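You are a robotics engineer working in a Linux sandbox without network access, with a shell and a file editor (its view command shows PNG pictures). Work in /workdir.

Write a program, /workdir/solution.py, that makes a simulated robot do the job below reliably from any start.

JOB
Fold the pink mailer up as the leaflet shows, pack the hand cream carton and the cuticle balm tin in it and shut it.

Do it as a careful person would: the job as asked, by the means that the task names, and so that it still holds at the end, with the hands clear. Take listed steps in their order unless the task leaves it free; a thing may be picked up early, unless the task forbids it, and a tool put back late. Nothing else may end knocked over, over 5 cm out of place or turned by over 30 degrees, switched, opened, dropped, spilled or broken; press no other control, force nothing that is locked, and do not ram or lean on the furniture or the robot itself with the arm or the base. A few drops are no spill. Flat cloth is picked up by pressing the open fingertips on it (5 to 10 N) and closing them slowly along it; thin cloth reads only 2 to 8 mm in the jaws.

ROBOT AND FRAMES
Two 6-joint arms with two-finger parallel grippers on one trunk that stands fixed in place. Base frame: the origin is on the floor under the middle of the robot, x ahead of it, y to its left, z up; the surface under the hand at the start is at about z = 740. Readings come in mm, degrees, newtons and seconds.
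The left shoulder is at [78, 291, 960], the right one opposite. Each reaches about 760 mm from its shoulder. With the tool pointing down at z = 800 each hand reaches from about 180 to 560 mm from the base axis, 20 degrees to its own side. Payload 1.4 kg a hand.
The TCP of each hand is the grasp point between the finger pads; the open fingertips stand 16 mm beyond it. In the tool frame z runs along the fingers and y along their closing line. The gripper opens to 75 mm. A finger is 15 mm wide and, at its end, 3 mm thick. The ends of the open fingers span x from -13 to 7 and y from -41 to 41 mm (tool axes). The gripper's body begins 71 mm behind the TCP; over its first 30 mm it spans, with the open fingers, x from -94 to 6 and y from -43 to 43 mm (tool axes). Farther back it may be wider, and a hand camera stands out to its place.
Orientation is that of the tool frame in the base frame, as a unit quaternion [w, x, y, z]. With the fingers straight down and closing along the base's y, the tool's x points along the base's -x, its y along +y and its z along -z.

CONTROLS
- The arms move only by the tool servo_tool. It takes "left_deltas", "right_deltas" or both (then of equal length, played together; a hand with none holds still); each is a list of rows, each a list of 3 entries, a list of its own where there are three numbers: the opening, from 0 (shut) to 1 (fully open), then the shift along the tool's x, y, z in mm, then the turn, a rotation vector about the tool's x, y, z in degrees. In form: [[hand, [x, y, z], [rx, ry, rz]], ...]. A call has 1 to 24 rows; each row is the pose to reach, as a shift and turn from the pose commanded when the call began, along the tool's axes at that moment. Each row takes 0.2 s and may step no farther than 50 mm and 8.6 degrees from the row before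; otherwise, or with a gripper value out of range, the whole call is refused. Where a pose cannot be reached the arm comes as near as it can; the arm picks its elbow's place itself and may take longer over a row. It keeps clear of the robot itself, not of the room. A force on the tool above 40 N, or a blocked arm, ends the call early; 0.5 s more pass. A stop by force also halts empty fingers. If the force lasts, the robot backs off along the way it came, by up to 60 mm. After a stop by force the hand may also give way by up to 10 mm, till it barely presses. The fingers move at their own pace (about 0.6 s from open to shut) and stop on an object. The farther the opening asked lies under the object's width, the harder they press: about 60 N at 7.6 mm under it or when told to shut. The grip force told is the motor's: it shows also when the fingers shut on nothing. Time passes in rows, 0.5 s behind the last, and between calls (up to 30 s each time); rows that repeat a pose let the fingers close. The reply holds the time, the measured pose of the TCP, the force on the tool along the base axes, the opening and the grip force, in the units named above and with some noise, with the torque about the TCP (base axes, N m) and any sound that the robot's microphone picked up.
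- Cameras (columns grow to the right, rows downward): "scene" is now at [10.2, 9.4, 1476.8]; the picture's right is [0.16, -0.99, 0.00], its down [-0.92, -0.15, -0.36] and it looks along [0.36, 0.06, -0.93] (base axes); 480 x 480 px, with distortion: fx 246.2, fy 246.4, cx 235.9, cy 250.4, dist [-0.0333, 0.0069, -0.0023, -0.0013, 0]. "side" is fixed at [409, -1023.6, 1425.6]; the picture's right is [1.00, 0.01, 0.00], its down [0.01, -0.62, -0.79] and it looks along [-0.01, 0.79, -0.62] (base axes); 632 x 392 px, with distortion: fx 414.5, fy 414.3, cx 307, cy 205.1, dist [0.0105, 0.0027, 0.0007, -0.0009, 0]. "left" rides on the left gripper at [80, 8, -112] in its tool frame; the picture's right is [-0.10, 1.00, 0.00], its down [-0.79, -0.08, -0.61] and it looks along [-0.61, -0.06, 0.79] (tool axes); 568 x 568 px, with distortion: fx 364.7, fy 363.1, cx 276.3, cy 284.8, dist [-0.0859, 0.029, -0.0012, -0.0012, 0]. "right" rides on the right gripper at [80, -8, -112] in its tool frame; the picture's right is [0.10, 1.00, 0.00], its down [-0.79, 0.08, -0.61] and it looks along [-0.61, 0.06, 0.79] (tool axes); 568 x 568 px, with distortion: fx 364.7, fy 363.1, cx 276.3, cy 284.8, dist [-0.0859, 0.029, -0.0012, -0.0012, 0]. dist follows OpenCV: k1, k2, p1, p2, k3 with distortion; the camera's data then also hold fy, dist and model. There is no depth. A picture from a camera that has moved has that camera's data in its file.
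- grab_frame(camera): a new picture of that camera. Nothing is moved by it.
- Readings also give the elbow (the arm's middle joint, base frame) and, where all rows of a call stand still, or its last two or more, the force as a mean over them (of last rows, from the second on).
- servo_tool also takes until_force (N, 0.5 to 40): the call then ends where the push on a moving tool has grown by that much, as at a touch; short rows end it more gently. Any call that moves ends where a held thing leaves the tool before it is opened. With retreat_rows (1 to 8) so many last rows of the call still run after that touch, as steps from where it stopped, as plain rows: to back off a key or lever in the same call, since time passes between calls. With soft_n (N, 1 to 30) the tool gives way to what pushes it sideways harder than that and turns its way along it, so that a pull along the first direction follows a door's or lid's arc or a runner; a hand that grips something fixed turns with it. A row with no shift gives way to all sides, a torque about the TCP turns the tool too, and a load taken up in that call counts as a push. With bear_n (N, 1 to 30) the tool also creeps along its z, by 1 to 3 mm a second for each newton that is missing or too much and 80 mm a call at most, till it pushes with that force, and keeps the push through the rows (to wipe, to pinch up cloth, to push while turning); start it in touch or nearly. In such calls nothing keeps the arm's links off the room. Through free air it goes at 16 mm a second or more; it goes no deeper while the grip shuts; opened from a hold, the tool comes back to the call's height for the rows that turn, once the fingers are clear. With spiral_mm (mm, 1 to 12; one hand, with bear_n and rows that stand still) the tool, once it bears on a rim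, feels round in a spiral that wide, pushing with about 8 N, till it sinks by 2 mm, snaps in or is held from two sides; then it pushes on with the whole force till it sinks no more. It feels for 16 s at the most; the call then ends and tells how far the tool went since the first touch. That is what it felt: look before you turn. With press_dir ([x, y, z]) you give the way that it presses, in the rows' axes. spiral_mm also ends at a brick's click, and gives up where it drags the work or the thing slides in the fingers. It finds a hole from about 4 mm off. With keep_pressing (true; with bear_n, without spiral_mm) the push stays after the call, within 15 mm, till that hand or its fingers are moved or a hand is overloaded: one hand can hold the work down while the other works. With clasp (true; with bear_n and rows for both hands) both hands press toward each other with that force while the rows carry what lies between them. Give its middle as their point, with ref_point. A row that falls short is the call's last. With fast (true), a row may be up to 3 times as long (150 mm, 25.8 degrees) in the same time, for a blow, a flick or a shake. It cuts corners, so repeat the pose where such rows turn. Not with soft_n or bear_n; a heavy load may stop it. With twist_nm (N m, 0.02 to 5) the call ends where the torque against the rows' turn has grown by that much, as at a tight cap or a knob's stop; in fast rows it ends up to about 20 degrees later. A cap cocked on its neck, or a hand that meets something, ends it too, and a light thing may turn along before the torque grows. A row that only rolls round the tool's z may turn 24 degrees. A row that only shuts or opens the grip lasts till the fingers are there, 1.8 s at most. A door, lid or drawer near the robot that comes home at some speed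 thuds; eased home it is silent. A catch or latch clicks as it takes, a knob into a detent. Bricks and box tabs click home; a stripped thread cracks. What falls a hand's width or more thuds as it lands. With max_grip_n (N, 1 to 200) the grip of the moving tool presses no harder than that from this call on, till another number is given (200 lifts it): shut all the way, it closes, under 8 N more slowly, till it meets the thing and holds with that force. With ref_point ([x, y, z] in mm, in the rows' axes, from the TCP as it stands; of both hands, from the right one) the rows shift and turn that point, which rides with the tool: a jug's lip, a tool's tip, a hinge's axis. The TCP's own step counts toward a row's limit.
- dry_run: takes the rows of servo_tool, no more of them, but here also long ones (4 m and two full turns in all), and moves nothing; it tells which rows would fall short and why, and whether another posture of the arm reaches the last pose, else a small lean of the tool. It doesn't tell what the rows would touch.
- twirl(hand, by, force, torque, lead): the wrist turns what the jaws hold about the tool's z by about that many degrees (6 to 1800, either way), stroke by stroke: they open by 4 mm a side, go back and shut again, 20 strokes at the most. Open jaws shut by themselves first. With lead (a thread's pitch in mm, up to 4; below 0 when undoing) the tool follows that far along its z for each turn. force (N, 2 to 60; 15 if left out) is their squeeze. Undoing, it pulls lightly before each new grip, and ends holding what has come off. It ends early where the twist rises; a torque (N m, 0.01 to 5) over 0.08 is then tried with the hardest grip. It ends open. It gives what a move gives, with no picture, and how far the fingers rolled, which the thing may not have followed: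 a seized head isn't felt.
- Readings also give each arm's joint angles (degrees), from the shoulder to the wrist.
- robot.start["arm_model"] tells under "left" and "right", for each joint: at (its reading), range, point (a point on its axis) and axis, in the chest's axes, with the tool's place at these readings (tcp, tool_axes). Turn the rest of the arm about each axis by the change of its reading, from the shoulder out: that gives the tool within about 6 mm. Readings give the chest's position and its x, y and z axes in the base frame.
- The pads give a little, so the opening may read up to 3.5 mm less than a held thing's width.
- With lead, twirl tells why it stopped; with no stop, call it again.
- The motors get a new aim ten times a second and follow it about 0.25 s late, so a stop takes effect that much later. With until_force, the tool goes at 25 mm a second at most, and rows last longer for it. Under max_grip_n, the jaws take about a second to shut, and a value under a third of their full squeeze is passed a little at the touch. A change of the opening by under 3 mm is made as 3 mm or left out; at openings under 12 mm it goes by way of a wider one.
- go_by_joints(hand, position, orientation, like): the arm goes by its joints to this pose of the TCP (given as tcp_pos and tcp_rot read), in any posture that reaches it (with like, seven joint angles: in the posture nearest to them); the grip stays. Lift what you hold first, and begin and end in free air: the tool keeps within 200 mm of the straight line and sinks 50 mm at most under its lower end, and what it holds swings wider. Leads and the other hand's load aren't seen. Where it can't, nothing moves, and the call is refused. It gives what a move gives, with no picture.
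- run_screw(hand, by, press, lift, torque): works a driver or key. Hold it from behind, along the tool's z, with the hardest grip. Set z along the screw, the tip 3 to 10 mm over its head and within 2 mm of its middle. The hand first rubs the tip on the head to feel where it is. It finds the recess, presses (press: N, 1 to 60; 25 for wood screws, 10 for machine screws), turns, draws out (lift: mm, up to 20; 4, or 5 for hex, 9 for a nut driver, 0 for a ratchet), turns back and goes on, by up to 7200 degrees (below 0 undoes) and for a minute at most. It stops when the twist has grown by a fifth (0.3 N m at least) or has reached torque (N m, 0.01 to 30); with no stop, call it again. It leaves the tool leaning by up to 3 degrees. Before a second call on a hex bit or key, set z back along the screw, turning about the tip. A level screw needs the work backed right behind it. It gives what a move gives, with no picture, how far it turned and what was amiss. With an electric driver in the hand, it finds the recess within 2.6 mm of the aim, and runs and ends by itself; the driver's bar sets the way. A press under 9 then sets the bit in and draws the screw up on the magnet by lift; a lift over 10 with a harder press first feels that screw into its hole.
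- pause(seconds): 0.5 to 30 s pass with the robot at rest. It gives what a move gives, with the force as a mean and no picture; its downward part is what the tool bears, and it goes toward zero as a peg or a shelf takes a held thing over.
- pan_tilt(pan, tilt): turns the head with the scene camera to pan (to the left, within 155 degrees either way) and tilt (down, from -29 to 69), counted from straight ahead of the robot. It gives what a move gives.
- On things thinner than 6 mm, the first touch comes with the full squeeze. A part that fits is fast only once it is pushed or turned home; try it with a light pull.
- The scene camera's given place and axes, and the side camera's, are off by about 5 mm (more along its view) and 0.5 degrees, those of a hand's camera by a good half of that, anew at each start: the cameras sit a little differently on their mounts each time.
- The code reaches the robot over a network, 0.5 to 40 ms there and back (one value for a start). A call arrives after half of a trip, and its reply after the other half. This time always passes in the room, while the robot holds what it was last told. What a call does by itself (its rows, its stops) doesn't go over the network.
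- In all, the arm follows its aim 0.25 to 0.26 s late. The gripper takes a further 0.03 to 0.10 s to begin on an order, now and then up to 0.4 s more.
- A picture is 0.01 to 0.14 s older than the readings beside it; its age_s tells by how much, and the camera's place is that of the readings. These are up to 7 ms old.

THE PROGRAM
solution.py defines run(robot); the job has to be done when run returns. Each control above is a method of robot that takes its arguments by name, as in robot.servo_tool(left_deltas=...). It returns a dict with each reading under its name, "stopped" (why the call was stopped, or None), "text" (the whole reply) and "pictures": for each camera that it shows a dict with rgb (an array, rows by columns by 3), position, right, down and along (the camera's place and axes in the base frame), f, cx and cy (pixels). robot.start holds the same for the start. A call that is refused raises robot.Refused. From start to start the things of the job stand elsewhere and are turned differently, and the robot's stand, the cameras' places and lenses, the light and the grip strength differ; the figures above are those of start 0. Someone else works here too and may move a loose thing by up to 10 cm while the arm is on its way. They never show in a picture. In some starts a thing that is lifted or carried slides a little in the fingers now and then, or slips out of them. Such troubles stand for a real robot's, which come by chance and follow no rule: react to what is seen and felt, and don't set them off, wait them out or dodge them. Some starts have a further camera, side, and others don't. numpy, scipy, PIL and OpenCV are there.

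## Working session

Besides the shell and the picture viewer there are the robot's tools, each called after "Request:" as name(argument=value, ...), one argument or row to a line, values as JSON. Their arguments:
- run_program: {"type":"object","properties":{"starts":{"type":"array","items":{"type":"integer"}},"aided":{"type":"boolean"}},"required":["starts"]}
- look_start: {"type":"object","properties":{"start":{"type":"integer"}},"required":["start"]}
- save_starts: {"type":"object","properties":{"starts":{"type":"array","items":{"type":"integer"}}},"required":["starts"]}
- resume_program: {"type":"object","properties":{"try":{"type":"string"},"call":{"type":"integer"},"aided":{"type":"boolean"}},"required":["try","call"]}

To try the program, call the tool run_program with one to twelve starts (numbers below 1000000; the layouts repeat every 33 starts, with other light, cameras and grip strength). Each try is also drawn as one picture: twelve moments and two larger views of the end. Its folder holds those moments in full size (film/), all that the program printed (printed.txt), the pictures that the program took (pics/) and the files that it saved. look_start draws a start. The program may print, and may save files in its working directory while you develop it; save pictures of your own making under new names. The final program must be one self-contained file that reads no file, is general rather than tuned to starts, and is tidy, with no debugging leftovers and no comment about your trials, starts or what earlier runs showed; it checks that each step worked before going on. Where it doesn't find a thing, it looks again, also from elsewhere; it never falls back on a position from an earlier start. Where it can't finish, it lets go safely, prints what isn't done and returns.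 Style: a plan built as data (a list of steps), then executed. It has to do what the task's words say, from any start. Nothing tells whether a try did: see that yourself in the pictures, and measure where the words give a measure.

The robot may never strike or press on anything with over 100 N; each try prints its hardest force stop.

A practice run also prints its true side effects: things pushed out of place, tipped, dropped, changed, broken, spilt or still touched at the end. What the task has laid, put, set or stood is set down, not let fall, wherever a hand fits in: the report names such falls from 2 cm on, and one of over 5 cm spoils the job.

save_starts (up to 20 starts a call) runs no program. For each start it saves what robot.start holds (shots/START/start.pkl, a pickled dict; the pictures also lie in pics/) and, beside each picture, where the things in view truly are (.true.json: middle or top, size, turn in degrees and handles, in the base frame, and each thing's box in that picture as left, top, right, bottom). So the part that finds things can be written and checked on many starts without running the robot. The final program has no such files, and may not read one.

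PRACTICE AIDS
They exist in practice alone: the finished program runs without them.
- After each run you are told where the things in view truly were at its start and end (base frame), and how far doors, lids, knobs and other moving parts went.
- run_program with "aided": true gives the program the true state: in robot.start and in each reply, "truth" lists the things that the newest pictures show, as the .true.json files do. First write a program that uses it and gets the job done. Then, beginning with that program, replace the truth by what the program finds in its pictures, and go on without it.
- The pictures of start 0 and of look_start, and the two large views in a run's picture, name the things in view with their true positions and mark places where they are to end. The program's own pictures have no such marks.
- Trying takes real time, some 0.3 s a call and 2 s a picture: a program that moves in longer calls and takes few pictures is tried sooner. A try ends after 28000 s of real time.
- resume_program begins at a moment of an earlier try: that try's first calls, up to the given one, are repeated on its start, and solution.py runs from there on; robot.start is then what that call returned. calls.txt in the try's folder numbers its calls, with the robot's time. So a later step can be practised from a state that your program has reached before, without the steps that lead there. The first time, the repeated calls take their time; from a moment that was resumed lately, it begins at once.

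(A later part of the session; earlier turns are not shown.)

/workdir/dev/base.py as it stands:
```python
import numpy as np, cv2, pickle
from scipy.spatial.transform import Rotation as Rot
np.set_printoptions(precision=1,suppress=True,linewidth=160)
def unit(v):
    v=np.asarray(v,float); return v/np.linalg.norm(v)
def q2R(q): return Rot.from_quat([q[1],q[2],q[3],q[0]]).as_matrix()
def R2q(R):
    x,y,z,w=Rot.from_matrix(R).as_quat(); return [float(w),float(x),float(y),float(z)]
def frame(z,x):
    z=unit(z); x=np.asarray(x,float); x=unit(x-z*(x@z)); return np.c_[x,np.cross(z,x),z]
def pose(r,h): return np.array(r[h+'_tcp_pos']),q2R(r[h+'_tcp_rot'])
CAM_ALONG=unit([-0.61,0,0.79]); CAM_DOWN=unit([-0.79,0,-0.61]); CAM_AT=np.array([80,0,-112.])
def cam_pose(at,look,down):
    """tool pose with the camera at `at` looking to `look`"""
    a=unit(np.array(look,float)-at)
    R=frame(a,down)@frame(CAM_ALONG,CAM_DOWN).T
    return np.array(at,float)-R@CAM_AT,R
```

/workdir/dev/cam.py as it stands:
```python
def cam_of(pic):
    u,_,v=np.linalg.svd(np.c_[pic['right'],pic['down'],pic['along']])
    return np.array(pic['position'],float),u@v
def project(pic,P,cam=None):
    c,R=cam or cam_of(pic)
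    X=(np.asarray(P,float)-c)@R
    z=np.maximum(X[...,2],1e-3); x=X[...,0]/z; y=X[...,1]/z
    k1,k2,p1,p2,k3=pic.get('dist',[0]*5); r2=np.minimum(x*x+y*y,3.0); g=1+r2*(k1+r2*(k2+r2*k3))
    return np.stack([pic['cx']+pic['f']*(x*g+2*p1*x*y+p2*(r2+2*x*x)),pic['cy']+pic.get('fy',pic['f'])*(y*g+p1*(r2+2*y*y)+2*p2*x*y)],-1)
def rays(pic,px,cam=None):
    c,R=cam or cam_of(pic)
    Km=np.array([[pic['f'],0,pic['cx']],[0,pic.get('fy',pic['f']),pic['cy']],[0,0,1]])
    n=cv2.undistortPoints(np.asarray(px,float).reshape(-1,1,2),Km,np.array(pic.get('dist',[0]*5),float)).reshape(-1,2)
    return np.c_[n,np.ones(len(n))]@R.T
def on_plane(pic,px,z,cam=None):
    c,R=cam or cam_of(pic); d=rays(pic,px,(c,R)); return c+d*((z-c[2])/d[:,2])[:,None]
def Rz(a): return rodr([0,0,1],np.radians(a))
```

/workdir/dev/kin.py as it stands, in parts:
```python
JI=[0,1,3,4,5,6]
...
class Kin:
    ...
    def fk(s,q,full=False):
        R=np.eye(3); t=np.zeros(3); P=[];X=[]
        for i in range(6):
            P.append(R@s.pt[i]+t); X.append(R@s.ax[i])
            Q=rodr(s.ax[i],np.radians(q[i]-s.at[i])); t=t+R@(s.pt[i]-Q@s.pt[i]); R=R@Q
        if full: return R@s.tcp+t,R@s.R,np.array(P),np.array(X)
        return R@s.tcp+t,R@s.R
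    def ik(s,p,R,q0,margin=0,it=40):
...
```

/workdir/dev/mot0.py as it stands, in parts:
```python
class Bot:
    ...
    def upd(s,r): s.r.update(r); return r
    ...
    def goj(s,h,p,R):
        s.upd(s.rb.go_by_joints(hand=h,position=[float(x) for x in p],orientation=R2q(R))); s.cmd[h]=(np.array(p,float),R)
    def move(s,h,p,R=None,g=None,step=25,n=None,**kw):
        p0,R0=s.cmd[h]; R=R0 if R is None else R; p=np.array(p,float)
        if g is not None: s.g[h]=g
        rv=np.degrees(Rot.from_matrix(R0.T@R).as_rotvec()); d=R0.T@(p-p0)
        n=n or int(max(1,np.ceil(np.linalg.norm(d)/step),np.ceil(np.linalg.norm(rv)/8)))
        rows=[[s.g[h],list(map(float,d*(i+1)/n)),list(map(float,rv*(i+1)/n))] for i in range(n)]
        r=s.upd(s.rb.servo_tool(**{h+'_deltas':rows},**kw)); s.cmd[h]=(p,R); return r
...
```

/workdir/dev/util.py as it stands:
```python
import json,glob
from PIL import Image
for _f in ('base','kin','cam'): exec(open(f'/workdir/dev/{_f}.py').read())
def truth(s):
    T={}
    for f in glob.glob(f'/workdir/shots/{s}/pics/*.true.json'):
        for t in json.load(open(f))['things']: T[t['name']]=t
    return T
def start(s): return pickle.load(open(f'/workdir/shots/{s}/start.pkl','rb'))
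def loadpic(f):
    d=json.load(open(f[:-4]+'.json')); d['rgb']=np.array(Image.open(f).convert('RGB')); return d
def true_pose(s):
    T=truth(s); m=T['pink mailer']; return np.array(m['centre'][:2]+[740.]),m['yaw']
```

Request:
run_program(
  starts=[32],
)

```text
start 32: the program ran to its end; ended at 36 s after 41 calls; force stops 0; side effects: none; picture: runs/005_start32/film.png
truly, at the start (base frame, mm): pink mailer middle [424.0, -33.0, 741.0], turned -81.0 degrees; hand cream carton middle [510.0, 248.0, 750.0], turned -178.0 degrees; pink mailer inside top [427.0, -32.0, 743.0], turned -81.0 degrees; cuticle balm tin middle [546.0, -325.0, 749.0], turned -139.0 degrees; pink mailer left inner wall middle [393.0, 159.0, 741.0], turned to 0.0 degrees (shut 90.0, open 0.0); pink mailer right inner wall middle [454.0, -224.0, 741.0], turned to 0.0 degrees (shut 90.0, open 0.0); pink mailer left wall top middle [399.0, 125.0, 741.0], turned to 0.0 degrees (shut 90.0, open 0.0); pink mailer right wall top middle [448.0, -191.0, 741.0], turned to 0.0 degrees (shut 90.0, open 0.0); pink mailer right front ear middle [356.0, -160.0, 741.0], turned to -0.0 degrees (shut 90.0, open 0.0)
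truly, at the end (base frame, mm): pink mailer middle [424.0, -33.0, 741.0], turned -81.0 degrees; hand cream carton middle [510.0, 248.0, 750.0], turned -178.0 degrees; pink mailer inside top [427.0, -32.0, 743.0], turned -81.0 degrees; cuticle balm tin middle [546.0, -325.0, 749.0], turned -139.0 degrees; pink mailer front wall middle [337.0, -46.0, 741.0], turned to 0.0 degrees (shut 90.0, open 0.0); pink mailer right front ear middle [356.0, -160.0, 741.0], turned to -0.0 degrees (shut 90.0, open 0.0); pink mailer right outer wall middle [443.0, -156.0, 741.0], turned to -0.0 degrees (shut 90.0, open 0.0); pink mailer back wall middle [511.0, -19.0, 741.0], turned to -0.0 degrees (shut 90.0, open 0.0); pink mailer left front ear middle [320.0, 68.0, 741.0], turned to -0.0 degrees (shut 90.0, open 0.0); pink mailer right wall top middle [448.0, -191.0, 741.0], turned to 0.0 degrees (shut 90.0, open 0.0); pink mailer left outer wall middle [404.0, 91.0, 741.0], turned to -0.0 degrees (shut 90.0, open 0.0); pink mailer right back ear middle [527.0, -133.0, 741.0], turned to 0.0 degrees (shut 90.0, open 0.0); pink mailer right inner wall middle [454.0, -224.0, 741.0], turned to 0.0 degrees (shut 90.0, open 0.0); pink mailer left wall top middle [399.0, 125.0, 741.0], turned to 0.0 degrees (shut 90.0, open 0.0); pink mailer left back ear middle [491.0, 94.0, 741.0], turned to 0.0 degrees (shut 90.0, open 0.0); pink mailer lid middle [596.0, -6.0, 741.0], turned to -0.0 degrees (shut 90.0, open 0.0)
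truly, parts that move: pink mailer left inner wall turns from 90 (shut) to 0 (open) degrees: 0 at the start, 0 to 0 on the way, 0 at the end; pink mailer right inner wall turns from 90 (shut) to 0 (open) degrees: 0 at the start, 0 to 0 on the way, 0 at the end; pink mailer left wall top turns from 90 (shut) to 0 (open) degrees: 0 at the start, 0 to 0 on the way, 0 at the end; pink mailer right wall top turns from 90 (shut) to 0 (open) degrees: 0 at the start, 0 to 0 on the way, 0 at the end; pink mailer right front ear turns from 90 (shut) to 0 (open) degrees: -0 at the start, -0 to -0 on the way, -0 at the end; pink mailer front wall turns from 90 (shut) to 0 (open) degrees: 0 at the start, 0 to 0 on the way, 0 at the end; pink mailer right outer wall turns from 90 (shut) to 0 (open) degrees: -0 at the start, -0 to -0 on the way, -0 at the end; pink mailer back wall turns from 90 (shut) to 0 (open) degrees: -0 at the start, -0 to -0 on the way, -0 at the end
pan, tilt', 'pictures'] []
[20, 0, 0] right cmd [420. -60. 880.] err [-2.3  3.8  2.7] [ 0.7 -0.2  0.1] F [-7.6, -3.7, -0.7] None
[20, 0, 0] right cmd [440. -60. 880.] err [-2.2  2.6  3.9] [ 0.6 -0.2 -0.2] F [-8.2, -4.4, -1.1] None
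[-5, 0, 0] right cmd [435. -60. 880.] err [-0.4  0.9 -2. ] [ 0.3  0.3 -0.2] F [7.0, 4.9, 0.8] None
[-5, 0, 0] right cmd [430. -60. 880.] err [-1.5 -0.4 -6.7] [-0.1  1.1  0. ] F [9.2, 5.4, 0.7] None
[-5, 0, 0] right cmd [425. -60. 880.] err [ 0.2 -1.4 -5.9] [-0.1  1.   0. ] F [4.9, 2.7, -0.1] None
[-25, 0, 0] right cmd [400. -60. 880.] err [ 0.1  0.2 -4.6] [0.1 0.8 0.1] F [7.1, 4.0, 0.1] None
[0, 0, -20] right cmd [400. -60. 860.] err [0.4 0.8 0.8] [0.5 0.3 0.1] F [2.9, 1.6, 1.3] None
[0, 0, 5] right cmd [400. -60. 865.] err [-0.7 -0.2 -3.3] [0.2 0.6 0.1] F [0.3, 0.0, -0.8] None
[0, 0, 5] right cmd [400. -60. 870.] err [-2.5 -1.5 -6.9] [-0.1  1.1  0.1] F [-1.7, -0.9, -2.1] None
[0, 0, 10] right cmd [400. -60. 880.] err [-2.8 -1.3 -9. ] [-0.2  1.3  0.1] F [1.1, -0.5, -2.9] None
[0, -10, 0] right cmd [400. -70. 880.] err [-1.7  4.  -4.8] [0.1 0.7 0.1] F [6.1, 4.7, 0.6] None
[0, 10, 0] right cmd [400. -60. 880.] err [-1.1 -2.1 -1. ] [ 0.3  0.5 -0.1] F [-0.5, -1.1, 0.1] None
[0, 2, 0] right cmd [400. -58. 880.] err [ 0.5 -1.2  2.1] [0.6 0.  0. ] F [-2.6, -2.3, -0.2] None
[0, 2, 0] right cmd [400. -56. 880.] err [ 0.  -1.1  2.9] [ 0.7 -0.2  0. ] F [-3.3, -2.3, -0.3] None
[0, 2, 0] right cmd [400. -54. 880.] err [ 0.7 -0.8  2.7] [ 0.7 -0.2  0. ] F [-4.7, -2.7, 0.3] None
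[0, -6, 0] right cmd [400. -60. 880.] err [-0.8  2.6  0.2] [ 0.5  0.2 -0.1] F [2.3, 1.4, 1.5] None
11.11515188217163
[405.8  31.8 979.8] (array([ 19.2,  11.5, 118.9,  -5.9,  25.9, -31.7]), np.float64(0.01083769097868363))
 left cmd [405.8  31.8 979.8] err [-0.2  1.6  4.8] [-0.1 -0.2 -0.3] F [-0.5, 0.3, 1.0] None
0 right cmd [400. -60. 880.] err [-0.8  2.2  0. ] [ 0.5  0.3 -0.2] F [2.4, 2.2, 0.5] None
0 right cmd [400. -60. 880.] err [-0.4  1.2 -0.2] [ 0.2  0.2 -0.2] F [0.7, 1.6, 0.7] None
90 right cmd [400. -60. 880.] err [ 17.5 -15.4  -3.8] [ -1.   -2.3 -25.3] F [8.0, -0.8, -0.3] None
90 right cmd [400. -60. 880.] err [ 17.4 -15.6  -4.1] [ -0.9  -2.2 -25.2] F [7.3, -2.4, -0.6] None
45 right cmd [400. -60. 880.] err [-0.6  0.2  2.2] [ -0.2   0.1 -20.8] F [-0.7, -0.1, -0.1] None
-90 right cmd [400. -60. 880.] err [-11.1  -4.5  -5.9] [-1.1  2.4  5.6] F [-0.7, -0.3, -1.0] None
-90 right cmd [400. -60. 880.] err [-11.5  -4.6  -5.9] [-1.1  2.6  5.3] F [-1.4, -1.6, -0.4] None
```

```bash
cd /workdir; head -c 2200 runs/005_start32/printed.txt; echo; ls runs/005_start32 ; python3 - <<'E'
exec(open('dev/util.py').read())
W=Image.new('RGB',(568*3,568*2))
for i,n in enumerate(['0_1','0_0','90_0','90_1','45_0','-90_0']):
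    r=pickle.load(open(f'runs/005_start32/g_{n}.pkl','rb')); print(r['right_joint angles'])
    W.paste(Image.fromarray(r['pictures']['left']['rgb']).rotate(180),((i%3)*568,(i//3)*568))
W.save('v.png')
E
```

```text
 right cmd [400. -80. 880.] err [-0.3  2.7  3. ] [ 0.9 -0.7  0.5] F [-3.2, -0.8, -0.1] None
t: 2.3
left_tcp_pos: [344.4, 503.7, 952.6]
left_tcp_rot: [0.005, -0.003, 1.0, 0.007]
left_wrist_force: [0.3, 0.8, -0.1]
left_wrist_torque: [-0.01, -0.01, 0.02]
left_gripper_width: 74.9
left_grip_force: 0.1
left_joint angles: [-31.7, 24.8, 0.0, 80.4, 73.9, 90.4, -31.3]
left_elbow: [171.1, 369.0, 1200.2]
right_tcp_pos: [400.3, -61.7, 882.3]
right_tcp_rot: [0.002, 0.0, 1.0, 0.006]
right_wrist_force: [-3.9, -2.6, -0.8]
right_wrist_torque: [0.03, -0.03, 0.02]
right_gripper_width: 74.9
right_grip_force: 0.0
right_joint angles: [31.6, 42.8, 0.0, 67.9, 68.7, 89.5, 31.7]
right_elbow: [230.0, -194.8, 1153.9]
right joints allow a turn about the tool's z of: [80.0, -150.0]
chest position: [-0.1, 0.0, 960.1]
chest axes: [[1.0, 0.0, 0.0], [0.0, 1.0, 0.0], [0.0, 0.0, 1.0]]
head pan, tilt: [-7.2, 56.3] ['stopped', 'text', 't', 'left_tcp_pos', 'left_tcp_rot', 'left_wrist_force', 'left_wrist_torque', 'left_gripper_width', 'left_grip_force', 'left_joint angles', 'left_elbow', 'right_tcp_pos', 'right_tcp_rot', 'right_wrist_force', 'right_wrist_torque', 'right_gripper_width', 'right_grip_force', 'right_joint angles', 'right_elbow', "right joints allow a turn about the tool's z of", 'chest position', 'chest axes', 'head pan, tilt', 'pictures'] []
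[20, 0, 0] right cmd [420. -60. 880.] err [-2.3  3.8  2.7] [ 0.7 -0.2  0.1] F [-7.6, -3.7, -0.7] None
[20, 0, 0] right cmd [440. -60. 880.] err [-2.2  2.6  3.9] [ 0.6 -0.2 -0.2] F [-8.2, -4.4, -1.1] None
[-5, 0, 0] right cmd [435. -60. 880.] err [-0.4  0.9 -2. ] [ 0.3  0.3 -0.2] F [7.0, 4.9, 0.8] None
[-5, 0, 0] right cmd [430. -60. 880.] err [-1.5 -0.4 -6.7] [-0.1  1.1  0. ] F [9.2, 5.4, 0.7] None
[-5, 0, 0] right cmd [425. -60. 880.] err [ 0.2 -1.4 -5.9] [-0.1  1.   0. ] F [4.9, 2.7, -0.1] None
[-25, 0, 0] right cmd [400. -60. 880.] err [ 0.1  0.2 -4.6] [0.1 0.8 0.1] F [7.1, 4.0, 0.1] None
[0, 0, -20] right cmd [400. -60. 860.] err [0.4 0.8 0.8] [0.5 0.3 0.1] F [2.9, 1.6, 1.3] None
[0, 0, 5] right cmd [400. -60. 865.] err [-0.7 -0.2 -3.3] [0.2 0.6 0.1] F [0.3, 0.0, -0.8] None
[0, 0, 5] right cmd [400. -60. 870.] err [-2.5 -1.5 -6.9] [-0.1  1.1  0.1]
calls.txt
film
film.png
g_-90_0.pkl
g_-90_1.pkl
g_0_0.pkl
g_0_1.pkl
g_45_0.pkl
g_90_0.pkl
g_90_1.pkl
pics
printed.txt
solution.py
[32.1, 43.9, 0.0, 66.8, 69.4, 89.5, 32.3]
[32.1, 43.9, 0.0, 66.8, 69.4, 89.8, 32.2]
[35.9, 44.9, 0.0, 65.9, 68.5, 92.3, -28.8]
[35.9, 44.8, 0.0, 66.2, 68.2, 92.3, -28.9]
[34.3, 45.4, 0.0, 63.5, 71.1, 90.0, 10.0]
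[29.9, 30.5, 0.0, 89.9, 62.3, 89.9, 114.4]
```

View /workdir/v.png

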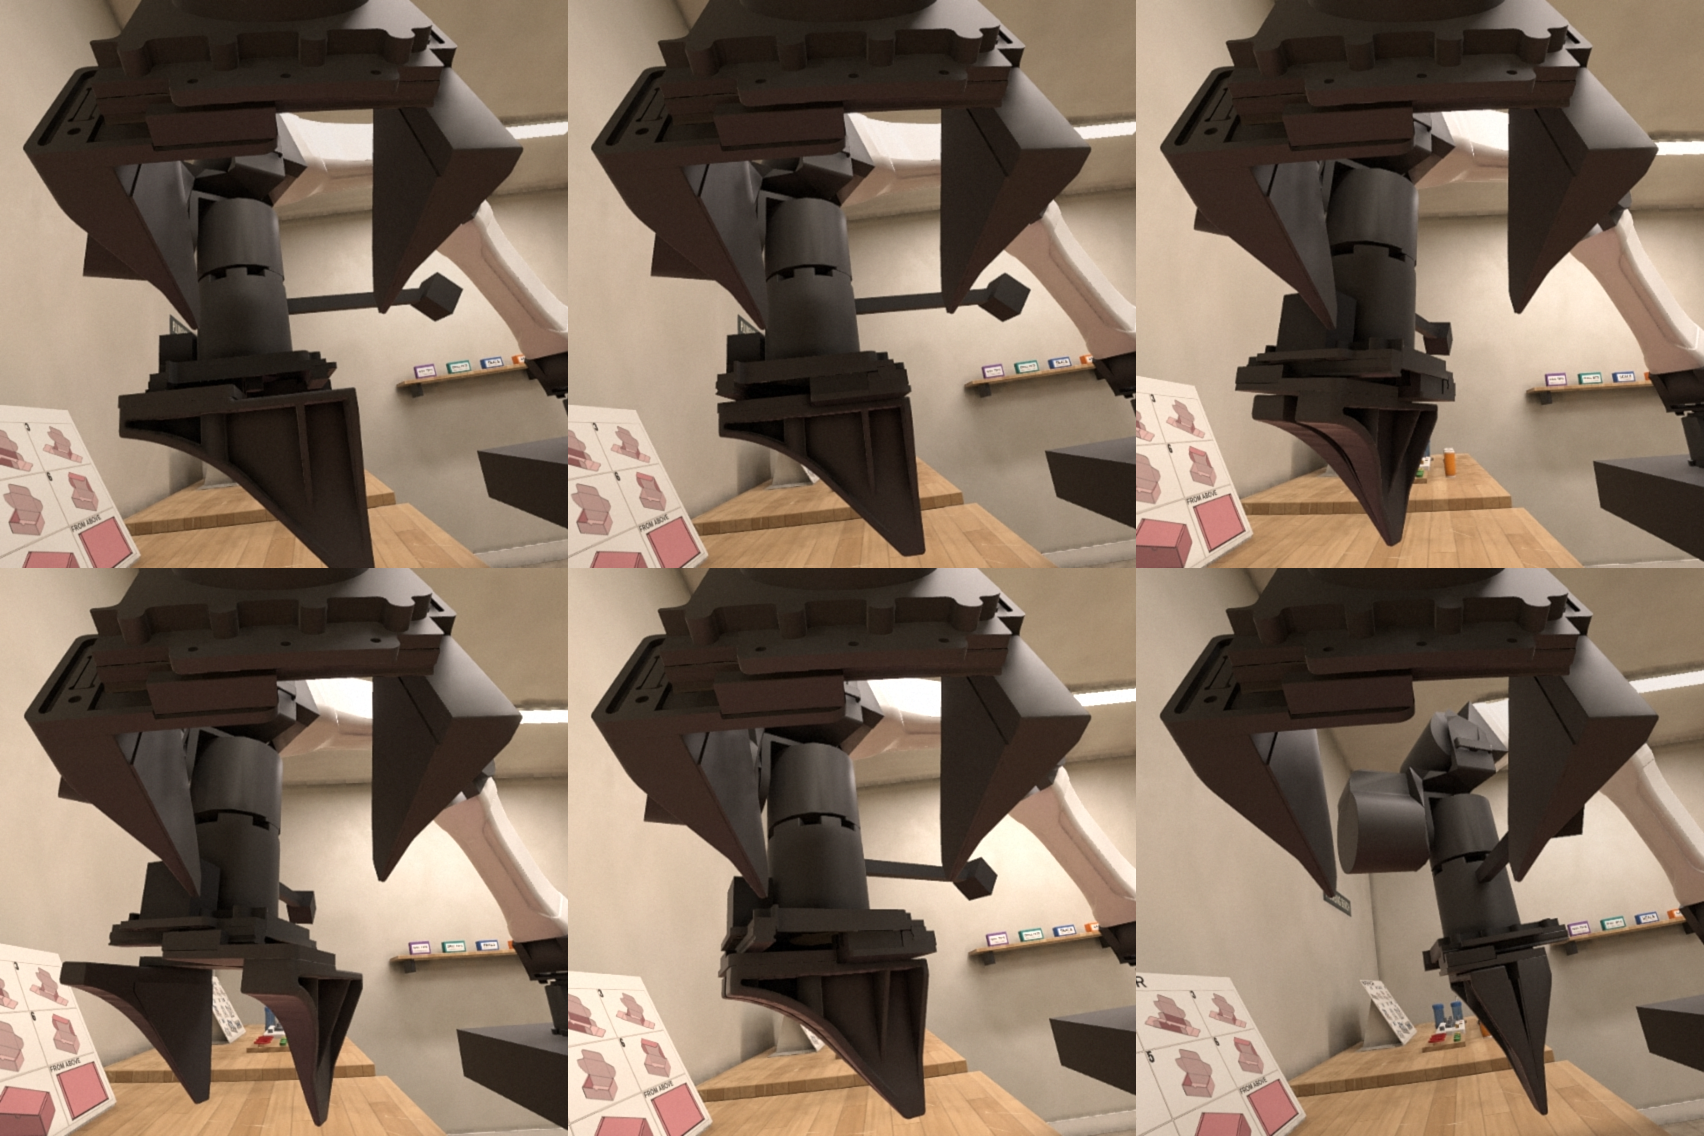

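```bash
cd /workdir; cat dev/base.py dev/kin.py dev/cam.py dev/mot0.py > solution.py; cat >> solution.py <<'E'
import time
def run(robot):
    B=Bot(robot); D=frame([0,0,-1],[-1,0,0]); rng=np.random.default_rng(int(robot.start['left_tcp_pos'][0]*10))
    T={t['name']:t for t in robot.start['truth']}; c=np.array(T['pink mailer']['centre']); a=T['pink mailer']['yaw']
    mid=c+Rz(a)@[0,60,0]
    log=[];t0=time.time()
    for h,sg in (('left',1),('right',-1)): B.goj(h,[250,sg*480,950],Rz(sg*30)@D)
    for h,sg in (('left',1),('right',-1)):
        K=B.K[h]; B.goj(h,[330,sg*100,900],D); q=B.q(h); n=0
        while n<26:
            R=Rot.from_rotvec(np.radians(np.r_[rng.uniform(-40,40,2),0])).as_matrix()@Rz(rng.uniform(-120,120))@D
            p=np.r_[c[:2]+rng.uniform(-150,150,2),rng.uniform(820,920)]
            cam=p+R@CAM_AT; al=R@unit([-.25,0,1]); hit=cam+al*(740-cam[2])/al[2]
            if np.linalg.norm(hit-mid)>110 or p[0]<280: continue
            q1,e=K.ik(p,R,q,8)
            if e>.1 or abs(q1[5]-q[5])>100: continue
            p0,R0=B.cmd[h]; ok=True;qq=q
            for f in np.linspace(0,1,6)[1:]:
                qq,e=K.ik(p0+(p-p0)*f,R0@Rot.from_rotvec(f*Rot.from_matrix(R0.T@R).as_rotvec()).as_matrix(),qq,8); ok&=e<.1
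            if not ok: continue
            q=q1; n+=1
            B.move(h,p,R,g=0); log.append((h,B.cmd[h],{k:v for k,v in B.r.items() if k!='pictures'},None))
            for k in range(2):
                B.move(h,B.cmd[h][0]+rng.normal(0,4,3),n=2); log.append((h,B.cmd[h],{k:v for k,v in B.r.items() if k!='pictures'},None))
            r=B.upd(robot.grab_frame(camera=h)); log.append((h,B.cmd[h],{k:v for k,v in B.r.items() if k!='pictures'},r['pictures'][h]))
        B.goj(h,[250,sg*480,950],Rz(sg*30)@D)
    print(time.time()-t0)
    pickle.dump((robot.start,log),open('log.pkl','wb'))
E
```

```text
(no output)
```

Request:
run_program(
  starts=[32,1,18],
  aided=true,
)

```text
start 32: the program ran to its end; ended at 220 s after 214 calls; force stops 0; side effects: none; picture: runs/006_start32/film.png
truly, at the start (base frame, mm): pink mailer middle [424.0, -33.0, 741.0], turned -81.0 degrees; hand cream carton middle [510.0, 248.0, 750.0], turned -178.0 degrees; pink mailer inside top [427.0, -32.0, 743.0], turned -81.0 degrees; cuticle balm tin middle [546.0, -325.0, 749.0], turned -139.0 degrees; pink mailer left inner wall middle [393.0, 159.0, 741.0], turned to 0.0 degrees (shut 90.0, open 0.0); pink mailer right inner wall middle [454.0, -224.0, 741.0], turned to 0.0 degrees (shut 90.0, open 0.0); pink mailer left wall top middle [399.0, 125.0, 741.0], turned to 0.0 degrees (shut 90.0, open 0.0); pink mailer right wall top middle [448.0, -191.0, 741.0], turned to 0.0 degrees (shut 90.0, open 0.0); pink mailer right front ear middle [356.0, -160.0, 741.0], turned to -0.0 degrees (shut 90.0, open 0.0)
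truly, at the end (base frame, mm): pink mailer middle [424.0, -33.0, 741.0], turned -81.0 degrees; hand cream carton middle [510.0, 248.0, 750.0], turned -178.0 degrees; pink mailer inside top [427.0, -32.0, 743.0], turned -81.0 degrees; cuticle balm tin middle [546.0, -325.0, 749.0], turned -139.0 degrees; pink mailer right inner wall middle [454.0, -224.0, 741.0], turned to 0.0 degrees (shut 90.0, open 0.0); pink mailer right front ear middle [356.0, -160.0, 741.0], turned to -0.0 degrees (shut 90.0, open 0.0); pink mailer right wall top middle [448.0, -191.0, 741.0], turned to 0.0 degrees (shut 90.0, open 0.0); pink mailer left inner wall middle [393.0, 159.0, 741.0], turned to 0.0 degrees (shut 90.0, open 0.0); pink mailer right outer wall middle [443.0, -156.0, 741.0], turned to -0.0 degrees (shut 90.0, open 0.0); pink mailer left wall top middle [399.0, 125.0, 741.0], turned to 0.0 degrees (shut 90.0, open 0.0)
truly, parts that move: pink mailer left inner wall turns from 90 (shut) to 0 (open) degrees: 0 at the start, 0 to 0 on the way, 0 at the end; pink mailer right inner wall turns from 90 (shut) to 0 (open) degrees: 0 at the start, 0 to 0 on the way, 0 at the end; pink mailer left wall top turns from 90 (shut) to 0 (open) degrees: 0 at the start, 0 to 0 on the way, 0 at the end; pink mailer right wall top turns from 90 (shut) to 0 (open) degrees: 0 at the start, 0 to 0 on the way, 0 at the end; pink mailer right front ear turns from 90 (shut) to 0 (open) degrees: -0 at the start, -0 to -0 on the way, -0 at the end; pink mailer right outer wall turns from 90 (shut) to 0 (open) degrees: -0 at the start, -0 to -0 on the way, -0 at the end; pink mailer left front ear turns from 90 (shut) to 0 (open) degrees: -0 at the start, -0 to -0 on the way, -0 at the end; pink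 mailer left outer wall turns from 90 (shut) to 0 (open) degrees: -0 at the start, -0 to -0 on the way, -0 at the end
200.46013975143433

start 1: the program ran to its end; ended at 222 s after 214 calls; force stops 0; side effects: none; picture: runs/006_start1/film.png
truly, at the start (base frame, mm): pink mailer middle [389.0, 54.0, 741.0], turned -93.0 degrees; hand cream carton middle [630.0, 233.0, 750.0], turned 1.0 degrees; pink mailer inside top [393.0, 54.0, 743.0], turned -93.0 degrees; cuticle balm tin middle [442.0, -331.0, 749.0], turned 108.0 degrees; pink mailer right inner wall middle [380.0, -140.0, 741.0], turned to 0.0 degrees (shut 90.0, open 0.0); pink mailer right wall top middle [382.0, -106.0, 741.0], turned to 0.0 degrees (shut 90.0, open 0.0); pink mailer right front ear middle [297.0, -57.0, 741.0], turned to -0.0 degrees (shut 90.0, open 0.0); pink mailer right outer wall middle [383.0, -71.0, 741.0], turned to -0.0 degrees (shut 90.0, open 0.0); pink mailer right back ear middle [470.0, -65.0, 741.0], turned to 0.0 degrees (shut 90.0, open 0.0); pink mailer front wall middle [301.0, 58.0, 741.0], turned to 0.0 degrees (shut 90.0, open 0.0); pink mailer back wall middle [477.0, 50.0, 741.0], turned to -0.0 degrees (shut 90.0, open 0.0); pink mailer right lid wing middle [559.0, -59.0, 741.0], turned to 0.0 degrees (shut 90.0, open 0.0); pink mailer left inner wall middle [398.0, 248.0, 741.0], turned to 0.0 degrees (shut 90.0, open 0.0); pink mailer left wall top middle [396.0, 214.0, 741.0], turned to 0.0 degrees (shut 90.0, open 0.0); pink mailer left front ear middle [308.0, 173.0, 741.0], turned to -0.0 degrees (shut 90.0, open 0.0); pink mailer lid middle [563.0, 46.0, 741.0], turned to -0.0 degrees (shut 90.0, open 0.0)
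truly, at the end (base frame, mm): pink mailer middle [389.0, 54.0, 741.0], turned -93.0 degrees; hand cream carton middle [630.0, 233.0, 750.0], turned 1.0 degrees; pink mailer inside top [393.0, 54.0, 743.0], turned -93.0 degrees; cuticle balm tin middle [442.0, -331.0, 749.0], turned 108.0 degrees; pink mailer left inner wall middle [398.0, 248.0, 741.0], turned to 0.0 degrees (shut 90.0, open 0.0); pink mailer left wall top middle [396.0, 214.0, 741.0], turned to 0.0 degrees (shut 90.0, open 0.0); pink mailer left front ear middle [308.0, 173.0, 741.0], turned to -0.0 degrees (shut 90.0, open 0.0); pink mailer left outer wall middle [395.0, 179.0, 741.0], turned to -0.0 degrees (shut 90.0, open 0.0); pink mailer right inner wall middle [380.0, -140.0, 741.0], turned to 0.0 degrees (shut 90.0, open 0.0); pink mailer right wall top middle [382.0, -106.0, 741.0], turned to 0.0 degrees (shut 90.0, open 0.0); pink mailer left back ear middle [481.0, 165.0, 741.0], turned to 0.0 degrees (shut 90.0, open 0.0)
truly, parts that move: pink mailer right inner wall turns from 90 (shut) to 0 (open) degrees: 0 at the start, 0 to 0 on the way, 0 at the end; pink mailer right wall top turns from 90 (shut) to 0 (open) degrees: 0 at the start, 0 to 0 on the way, 0 at the end; pink mailer right front ear turns from 90 (shut) to 0 (open) degrees: -0 at the start, -0 to -0 on the way, -0 at the end; pink mailer right outer wall turns from 90 (shut) to 0 (open) degrees: -0 at the start, -0 to -0 on the way, -0 at the end; pink mailer right back ear turns from 90 (shut) to 0 (open) degrees: 0 at the start, 0 to 0 on the way, 0 at the end; pink mailer front wall turns from 90 (shut) to 0 (open) degrees: 0 at the start, 0 to 0 on the way, 0 at the end; pink mailer back wall turns from 90 (shut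) to 0 (open) degrees: -0 at the start, -0 to -0 on the way, -0 at the end; pink mailer right lid wing turns from 90 (shut) to 0 (open) degrees: 0 at the start, 0 to 0 on the way, 0 at the end
205.30747890472412

start 18: the program ran to its end; ended at 228 s after 214 calls; force stops 0; side effects: none; picture: runs/006_start18/film.png
truly, at the start (base frame, mm): pink mailer middle [431.0, 67.0, 741.0], turned -81.0 degrees; hand cream carton middle [528.0, 359.0, 750.0], turned -150.0 degrees; pink mailer inside top [435.0, 67.0, 743.0], turned -81.0 degrees; cuticle balm tin middle [314.0, -233.0, 749.0], turned -30.0 degrees; pink mailer right front ear middle [364.0, -60.0, 741.0], turned to -0.0 degrees (shut 90.0, open 0.0); pink mailer right wall top middle [456.0, -91.0, 741.0], turned to 0.0 degrees (shut 90.0, open 0.0); pink mailer right outer wall middle [451.0, -57.0, 741.0], turned to -0.0 degrees (shut 90.0, open 0.0); pink mailer right inner wall middle [462.0, -125.0, 741.0], turned to 0.0 degrees (shut 90.0, open 0.0); pink mailer front wall middle [345.0, 53.0, 741.0], turned to 0.0 degrees (shut 90.0, open 0.0); pink mailer right back ear middle [535.0, -33.0, 741.0], turned to 0.0 degrees (shut 90.0, open 0.0); pink mailer left front ear middle [328.0, 167.0, 741.0], turned to -0.0 degrees (shut 90.0, open 0.0); pink mailer back wall middle [518.0, 81.0, 741.0], turned to -0.0 degrees (shut 90.0, open 0.0); pink mailer left outer wall middle [412.0, 190.0, 741.0], turned to -0.0 degrees (shut 90.0, open 0.0); pink mailer right lid wing middle [621.0, -10.0, 741.0], turned to 0.0 degrees (shut 90.0, open 0.0); pink mailer left inner wall middle [401.0, 259.0, 741.0], turned to 0.0 degrees (shut 90.0, open 0.0); pink mailer left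 wall top middle [406.0, 225.0, 741.0], turned to 0.0 degrees (shut 90.0, open 0.0)
truly, at the end (base frame, mm): pink mailer middle [431.0, 67.0, 741.0], turned -81.0 degrees; hand cream carton middle [528.0, 359.0, 750.0], turned -150.0 degrees; pink mailer inside top [435.0, 67.0, 743.0], turned -81.0 degrees; cuticle balm tin middle [314.0, -233.0, 749.0], turned -30.0 degrees; pink mailer left inner wall middle [401.0, 259.0, 741.0], turned to 0.0 degrees (shut 90.0, open 0.0); pink mailer left wall top middle [406.0, 225.0, 741.0], turned to 0.0 degrees (shut 90.0, open 0.0); pink mailer left front ear middle [328.0, 167.0, 741.0], turned to -0.0 degrees (shut 90.0, open 0.0); pink mailer left outer wall middle [412.0, 190.0, 741.0], turned to -0.0 degrees (shut 90.0, open 0.0); pink mailer left back ear middle [499.0, 194.0, 741.0], turned to 0.0 degrees (shut 90.0, open 0.0)
truly, parts that move: pink mailer right front ear turns from 90 (shut) to 0 (open) degrees: -0 at the start, -0 to -0 on the way, -0 at the end; pink mailer right wall top turns from 90 (shut) to 0 (open) degrees: 0 at the start, 0 to 0 on the way, 0 at the end; pink mailer right outer wall turns from 90 (shut) to 0 (open) degrees: -0 at the start, -0 to -0 on the way, -0 at the end; pink mailer right inner wall turns from 90 (shut) to 0 (open) degrees: 0 at the start, 0 to 0 on the way, 0 at the end; pink mailer front wall turns from 90 (shut) to 0 (open) degrees: 0 at the start, 0 to 0 on the way, 0 at the end; pink mailer right back ear turns from 90 (shut) to 0 (open) degrees: 0 at the start, 0 to 0 on the way, 0 at the end; pink mailer left front ear turns from 90 (shut) to 0 (open) degrees: -0 at the start, -0 to -0 on the way, -0 at the end; pink mailer back wall turns from 90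 (shut) to 0 (open) degrees: -0 at the start, -0 to -0 on the way, -0 at the end
213.86553645133972
```

```bash
cd /workdir; ls runs
```

```text
003_start24
004_start24
005_start32
006_start1
006_start18
006_start32
```

```bash
cd /workdir; cat > dev/t3.py <<'E'
exec(open('dev/util.py').read())
np.set_printoptions(precision=2)
for s in (32,1,18):
    st,log=pickle.load(open(f'runs/006_start{s}/log.pkl','rb'))
    for h in ('left','right'):
        K=Kin(st,h); E=[];Q=[];QC=[];TAU=[]
        for hh,cmd,r,pic in log:
            if hh!=h: continue
            q=np.array(r[h+'_joint angles'])[JI]; p,R=pose(r,h); p1,R1,P,X=K.fk(q,True)
            E.append(np.r_[p1-p,np.degrees(Rot.from_matrix(R1@R.T).as_rotvec())])
            qm,_=K.ik(p,R,q); qc,_=K.ik(*cmd,q); Q.append(qm); QC.append(qc)
            TAU.append(np.cross(X,p1-P)@np.array(r[h+'_wrist_force'])/1000+X@np.array(r[h+'_wrist_torque']))
        Q=np.array(Q);QC=np.array(QC);TAU=np.array(TAU); D=QC-Q
        print(s,h,'fk err',np.mean(E,0),np.std(E,0))
        big=np.arange(4,len(Q),4); mv=QC[big]-QC[big-1]
        for j in range(6):
            a=D[big,j][mv[:,j]>3]; b=D[big,j][mv[:,j]<-3]
            kp=np.polyfit(np.radians(D[:,j]),-TAU[:,j],1); res=np.polyval(kp,np.radians(D[:,j]))+TAU[:,j]
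            print('  j',j,'up %.2f+-%.2f dn %.2f+-%.2f'%(a.mean(),a.std(),b.mean(),b.std()),'range %.2f %.2f'%(D[:,j].min(),D[:,j].max()),'kp',kp,'res %.2f'%res.std(), 'still',np.abs(Q[3::4,j]-Q[2::4,j]).max().round(2))
        if s==32 and h=='left':
            for i in range(24): print(QC[i]-QC[i-1],Q[i]-Q[i-1],D[i])
E
python3 dev/t3.py
```

```text
32 left fk err [-0.14  0.01  0.02 -0.   -0.    0.01] [0.24 0.26 0.3  0.06 0.06 0.06]
  j 0 up 0.20+-0.05 dn -0.18+-0.05 range -0.41 0.39 kp [27.91 -0.09] res 0.39 still 0.0
  j 1 up 0.91+-0.26 dn -0.82+-0.10 range -1.16 1.51 kp [-12.11  -0.24] res 0.62 still 0.0
  j 2 up 0.18+-0.26 dn -0.80+-0.45 range -1.89 0.78 kp [94.2   0.21] res 0.85 still 0.0
  j 3 up 0.55+-0.41 dn -0.07+-0.36 range -0.78 1.63 kp [-44.42  -0.07] res 0.84 still 0.0
  j 4 up 0.43+-0.13 dn -0.43+-0.19 range -0.84 0.62 kp [ 0.26 -0.  ] res 0.14 still 0.0
  j 5 up 0.54+-0.13 dn -0.43+-0.12 range -0.61 0.79 kp [10.18 -0.01] res 0.14 still 0.0
[ 22.6  -10.5   40.86 -72.28  12.07 -50.56] [ 22.56 -10.58  40.75 -70.85  12.24 -49.72] [ 0.22  0.99 -0.68 -0.71 -0.4  -0.29]
[ 0.02 -0.68  0.92 -0.24  0.01  0.01] [ 0.04 -0.03 -0.07 -0.18 -0.02  0.  ] [ 0.19  0.33  0.31 -0.76 -0.37 -0.28]
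[-0.07  0.92 -0.25 -0.67 -0.05 -0.05] [ 0.03  0.37  0.21 -0.93  0.15  0.04] [ 0.1   0.88 -0.15 -0.5  -0.57 -0.37]
[0. 0. 0. 0. 0. 0.] [0. 0. 0. 0. 0. 0.] [ 0.1   0.88 -0.15 -0.5  -0.57 -0.37]
[ 6.23 -8.47  5.52 26.14 18.35 23.4 ] [ 6.16 -6.7   5.17 24.86 17.62 22.62] [ 0.17 -0.89  0.2   0.78  0.15  0.41]
[-0.59  0.2  -0.55  0.16 -0.22 -0.58] [-0.3   0.   -0.02  0.38 -0.09 -0.09] [-0.12 -0.69 -0.33  0.55  0.02 -0.08]
[-1.35 -0.21 -0.59  0.39 -0.5  -1.32] [-1.28 -0.   -0.22  0.32 -0.16 -0.98] [-0.19 -0.9  -0.7   0.62 -0.32 -0.42]
[0. 0. 0. 0. 0. 0.] [0. 0. 0. 0. 0. 0.] [-0.19 -0.9  -0.7   0.62 -0.32 -0.42]
[ 16.89  -4.51  24.63 -34.36   1.36 -84.76] [ 16.45  -4.61  23.82 -33.4    1.46 -84.63] [ 0.24 -0.8   0.11 -0.34 -0.42 -0.56]
[-0.17 -1.11 -1.04  2.1  -0.1  -0.15] [-0.04 -0.97 -0.5   1.41 -0.1  -0.29] [ 0.11 -0.94 -0.44  0.36 -0.42 -0.41]
[-0.09 -0.12 -1.15  1.25 -0.06 -0.08] [ 0.06 -0.2  -0.98  1.07  0.13 -0.  ] [-0.04 -0.87 -0.61  0.53 -0.61 -0.49]
[0. 0. 0. 0. 0. 0.] [0. 0. 0. 0. 0. 0.] [-0.04 -0.87 -0.61  0.53 -0.61 -0.49]
[-29.84   4.76 -28.82  35.72 -27.6  -11.17] [-29.8    3.34 -28.84  35.61 -27.84 -11.29] [-0.08  0.55 -0.59  0.65 -0.36 -0.38]
[ 1.2  -1.02  2.43 -1.56  0.51  1.09] [ 0.78 -0.12  1.07 -0.3   0.04  0.33] [ 0.33 -0.35  0.78 -0.61  0.1   0.39]
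[ 0.3   0.64 -1.61  0.92  0.13  0.28] [ 0.37  0.04 -0.18 -0.02  0.09  0.27] [ 0.27  0.26 -0.65  0.33  0.13  0.4 ]
[0. 0. 0. 0. 0. 0.] [0. 0. 0. 0. 0. 0.] [ 0.27  0.26 -0.65  0.33  0.13  0.4 ]
[ 12.61  14.44 -34.62  32.85  11.39  58.42] [ 12.62  14.07 -35.15  33.07  11.04  58.15] [ 0.25  0.62 -0.12  0.11  0.48  0.67]
[ 0.88 -0.29 -0.2   0.56  0.19  0.86] [ 0.89 -0.05 -0.09  0.34  0.28  0.87] [ 0.24  0.39 -0.24  0.32  0.39  0.67]
[-0.15 -1.7   4.61 -2.92 -0.04 -0.15] [-0.16 -0.15  3.87 -2.06 -0.1   0.02] [ 0.25 -1.16  0.51 -0.53  0.45  0.51]
[0. 0. 0. 0. 0. 0.] [0. 0. 0. 0. 0. 0.] [ 0.25 -1.16  0.51 -0.53  0.45  0.51]
[ -4.25  10.21 -12.    -2.66   6.72   4.15] [ -3.79   8.07 -10.56  -3.11   6.67   3.98] [-0.21  0.98 -0.93 -0.08  0.5   0.67]
[ 0.4  -0.33  0.49 -0.1   0.11  0.38] [ 0.17 -0.   -0.16  0.03  0.29  0.58] [ 0.02  0.66 -0.28 -0.21  0.32  0.47]
[ 1.1   2.2  -2.2   0.22  0.31  1.08] [ 0.92  1.8  -1.7  -0.04  0.31  0.98] [ 0.2   1.06 -0.78  0.05  0.32  0.57]
[0. 0. 0. 0. 0. 0.] [0. 0. 0. 0. 0. 0.] [ 0.2   1.06 -0.78  0.05  0.32  0.57]
32 right fk err [-0.15  0.04  0.07 -0.    0.   -0.  ] [0.2  0.23 0.27 0.06 0.06 0.05]
  j 0 up 0.28+-0.11 dn -0.28+-0.12 range -0.48 0.47 kp [57.6   0.01] res 0.35 still 0.0
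  j 1 up 0.74+-0.17 dn -0.69+-0.26 range -1.19 1.09 kp [-24.01  -0.17] res 0.47 still 0.0
  j 2 up 0.45+-0.30 dn -0.45+-0.30 range -1.16 0.95 kp [100.91  -0.08] res 0.78 still 0.0
  j 3 up 0.31+-0.30 dn -0.45+-0.45 range -0.98 0.84 kp [-26.83  -0.05] res 0.84 still 0.0
  j 4 up 0.34+-0.24 dn -0.42+-0.16 range -0.72 0.68 kp [0.13 0.04] res 0.15 still 0.0
  j 5 up 0.37+-0.19 dn -0.31+-0.18 range -0.70 0.84 kp [ 1.58 -0.02] res 0.11 still 0.0
1 left fk err [-0.07 -0.15 -0.06  0.    0.02 -0.01] [0.22 0.23 0.23 0.05 0.06 0.07]
  j 0 up 0.16+-0.17 dn -0.26+-0.16 range -0.65 0.42 kp [33.11  0.04] res 0.32 still 0.0
  j 1 up 0.85+-0.20 dn -0.44+-0.40 range -1.28 1.09 kp [-11.84  -0.23] res 0.54 still 0.0
  j 2 up 0.12+-0.52 dn -0.66+-0.39 range -1.23 1.90 kp [59.06 -0.05] res 1.00 still 0.0
  j 3 up 0.40+-0.29 dn -0.18+-0.40 range -1.30 0.76 kp [-17.9   -0.11] res 0.87 still 0.0
  j 4 up 0.49+-0.15 dn -0.47+-0.20 range -0.85 0.83 kp [1.57 0.  ] res 0.11 still 0.0
  j 5 up 0.35+-0.25 dn -0.48+-0.20 range -1.02 0.77 kp [4.93 0.03] res 0.12 still 0.0
1 right fk err [ 0.01 -0.1  -0.04 -0.01 -0.    0.  ] [0.28 0.24 0.27 0.06 0.07 0.05]
  j 0 up 0.18+-0.12 dn -0.18+-0.18 range -0.48 0.38 kp [43.14 -0.04] res 0.43 still 0.0
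  j 1 up 0.64+-0.76 dn -0.70+-0.53 range -1.61 1.77 kp [-25.05  -0.22] res 0.58 still 0.0
  j 2 up 0.53+-0.33 dn -0.21+-0.87 range -1.73 1.56 kp [84.17 -0.12] res 1.07 still 0.0
  j 3 up 0.07+-0.47 dn -0.49+-0.40 range -1.26 0.95 kp [-55.16  -0.2 ] res 1.09 still 0.0
  j 4 up 0.32+-0.29 dn -0.48+-0.19 range -0.76 0.66 kp [-2.91  0.02] res 0.14 still 0.0
  j 5 up 0.34+-0.19 dn -0.42+-0.17 range -0.69 0.69 kp [7.17 0.01] res 0.16 still 0.0
18 left fk err [ 0.1  -0.    0.01 -0.01  0.01 -0.01] [0.24 0.24 0.28 0.05 0.06 0.07]
  j 0 up 0.36+-0.12 dn -0.29+-0.06 range -0.48 0.55 kp [30.25 -0.03] res 0.49 still 0.0
  j 1 up 0.52+-0.86 dn -0.94+-0.15 range -1.66 1.88 kp [-18.47  -0.14] res 0.52 still 0.0
  j 2 up 0.41+-0.41 dn -0.62+-0.79 range -2.55 1.37 kp [82.52  0.13] res 0.68 still 0.0
  j 3 up 0.31+-0.66 dn -0.59+-0.28 range -1.26 1.79 kp [-61.02  -0.03] res 0.69 still 0.0
  j 4 up 0.41+-0.32 dn -0.64+-0.19 range -0.95 0.99 kp [ 2.65 -0.  ] res 0.15 still 0.0
  j 5 up 0.43+-0.12 dn -0.33+-0.17 range -0.59 0.68 kp [5.15 0.04] res 0.12 still 0.0
18 right fk err [ 0.03  0.09 -0.11 -0.01  0.01 -0.01] [0.24 0.21 0.3  0.06 0.05 0.06]
  j 0 up 0.10+-0.25 dn -0.33+-0.12 range -0.95 0.38 kp [21.28  0.07] res 0.42 still 0.0
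  j 1 up 1.13+-0.74 dn -0.54+-0.55 range -1.44 4.57 kp [-7.33  0.09] res 0.58 still 0.0
  j 2 up -0.30+-1.11 dn -0.82+-1.10 range -7.64 2.29 kp [21.78  0.43] res 1.09 still 0.0
  j 3 up 0.39+-0.46 dn -0.14+-0.63 range -1.10 3.72 kp [-26.69   0.18] res 0.91 still 0.0
  j 4 up 0.41+-0.28 dn -0.56+-0.17 range -1.02 0.96 kp [ 3.12 -0.01] res 0.15 still 0.0
  j 5 up 0.26+-0.22 dn -0.53+-0.25 range -1.02 0.71 kp [0.91 0.02] res 0.12 still 0.0
```

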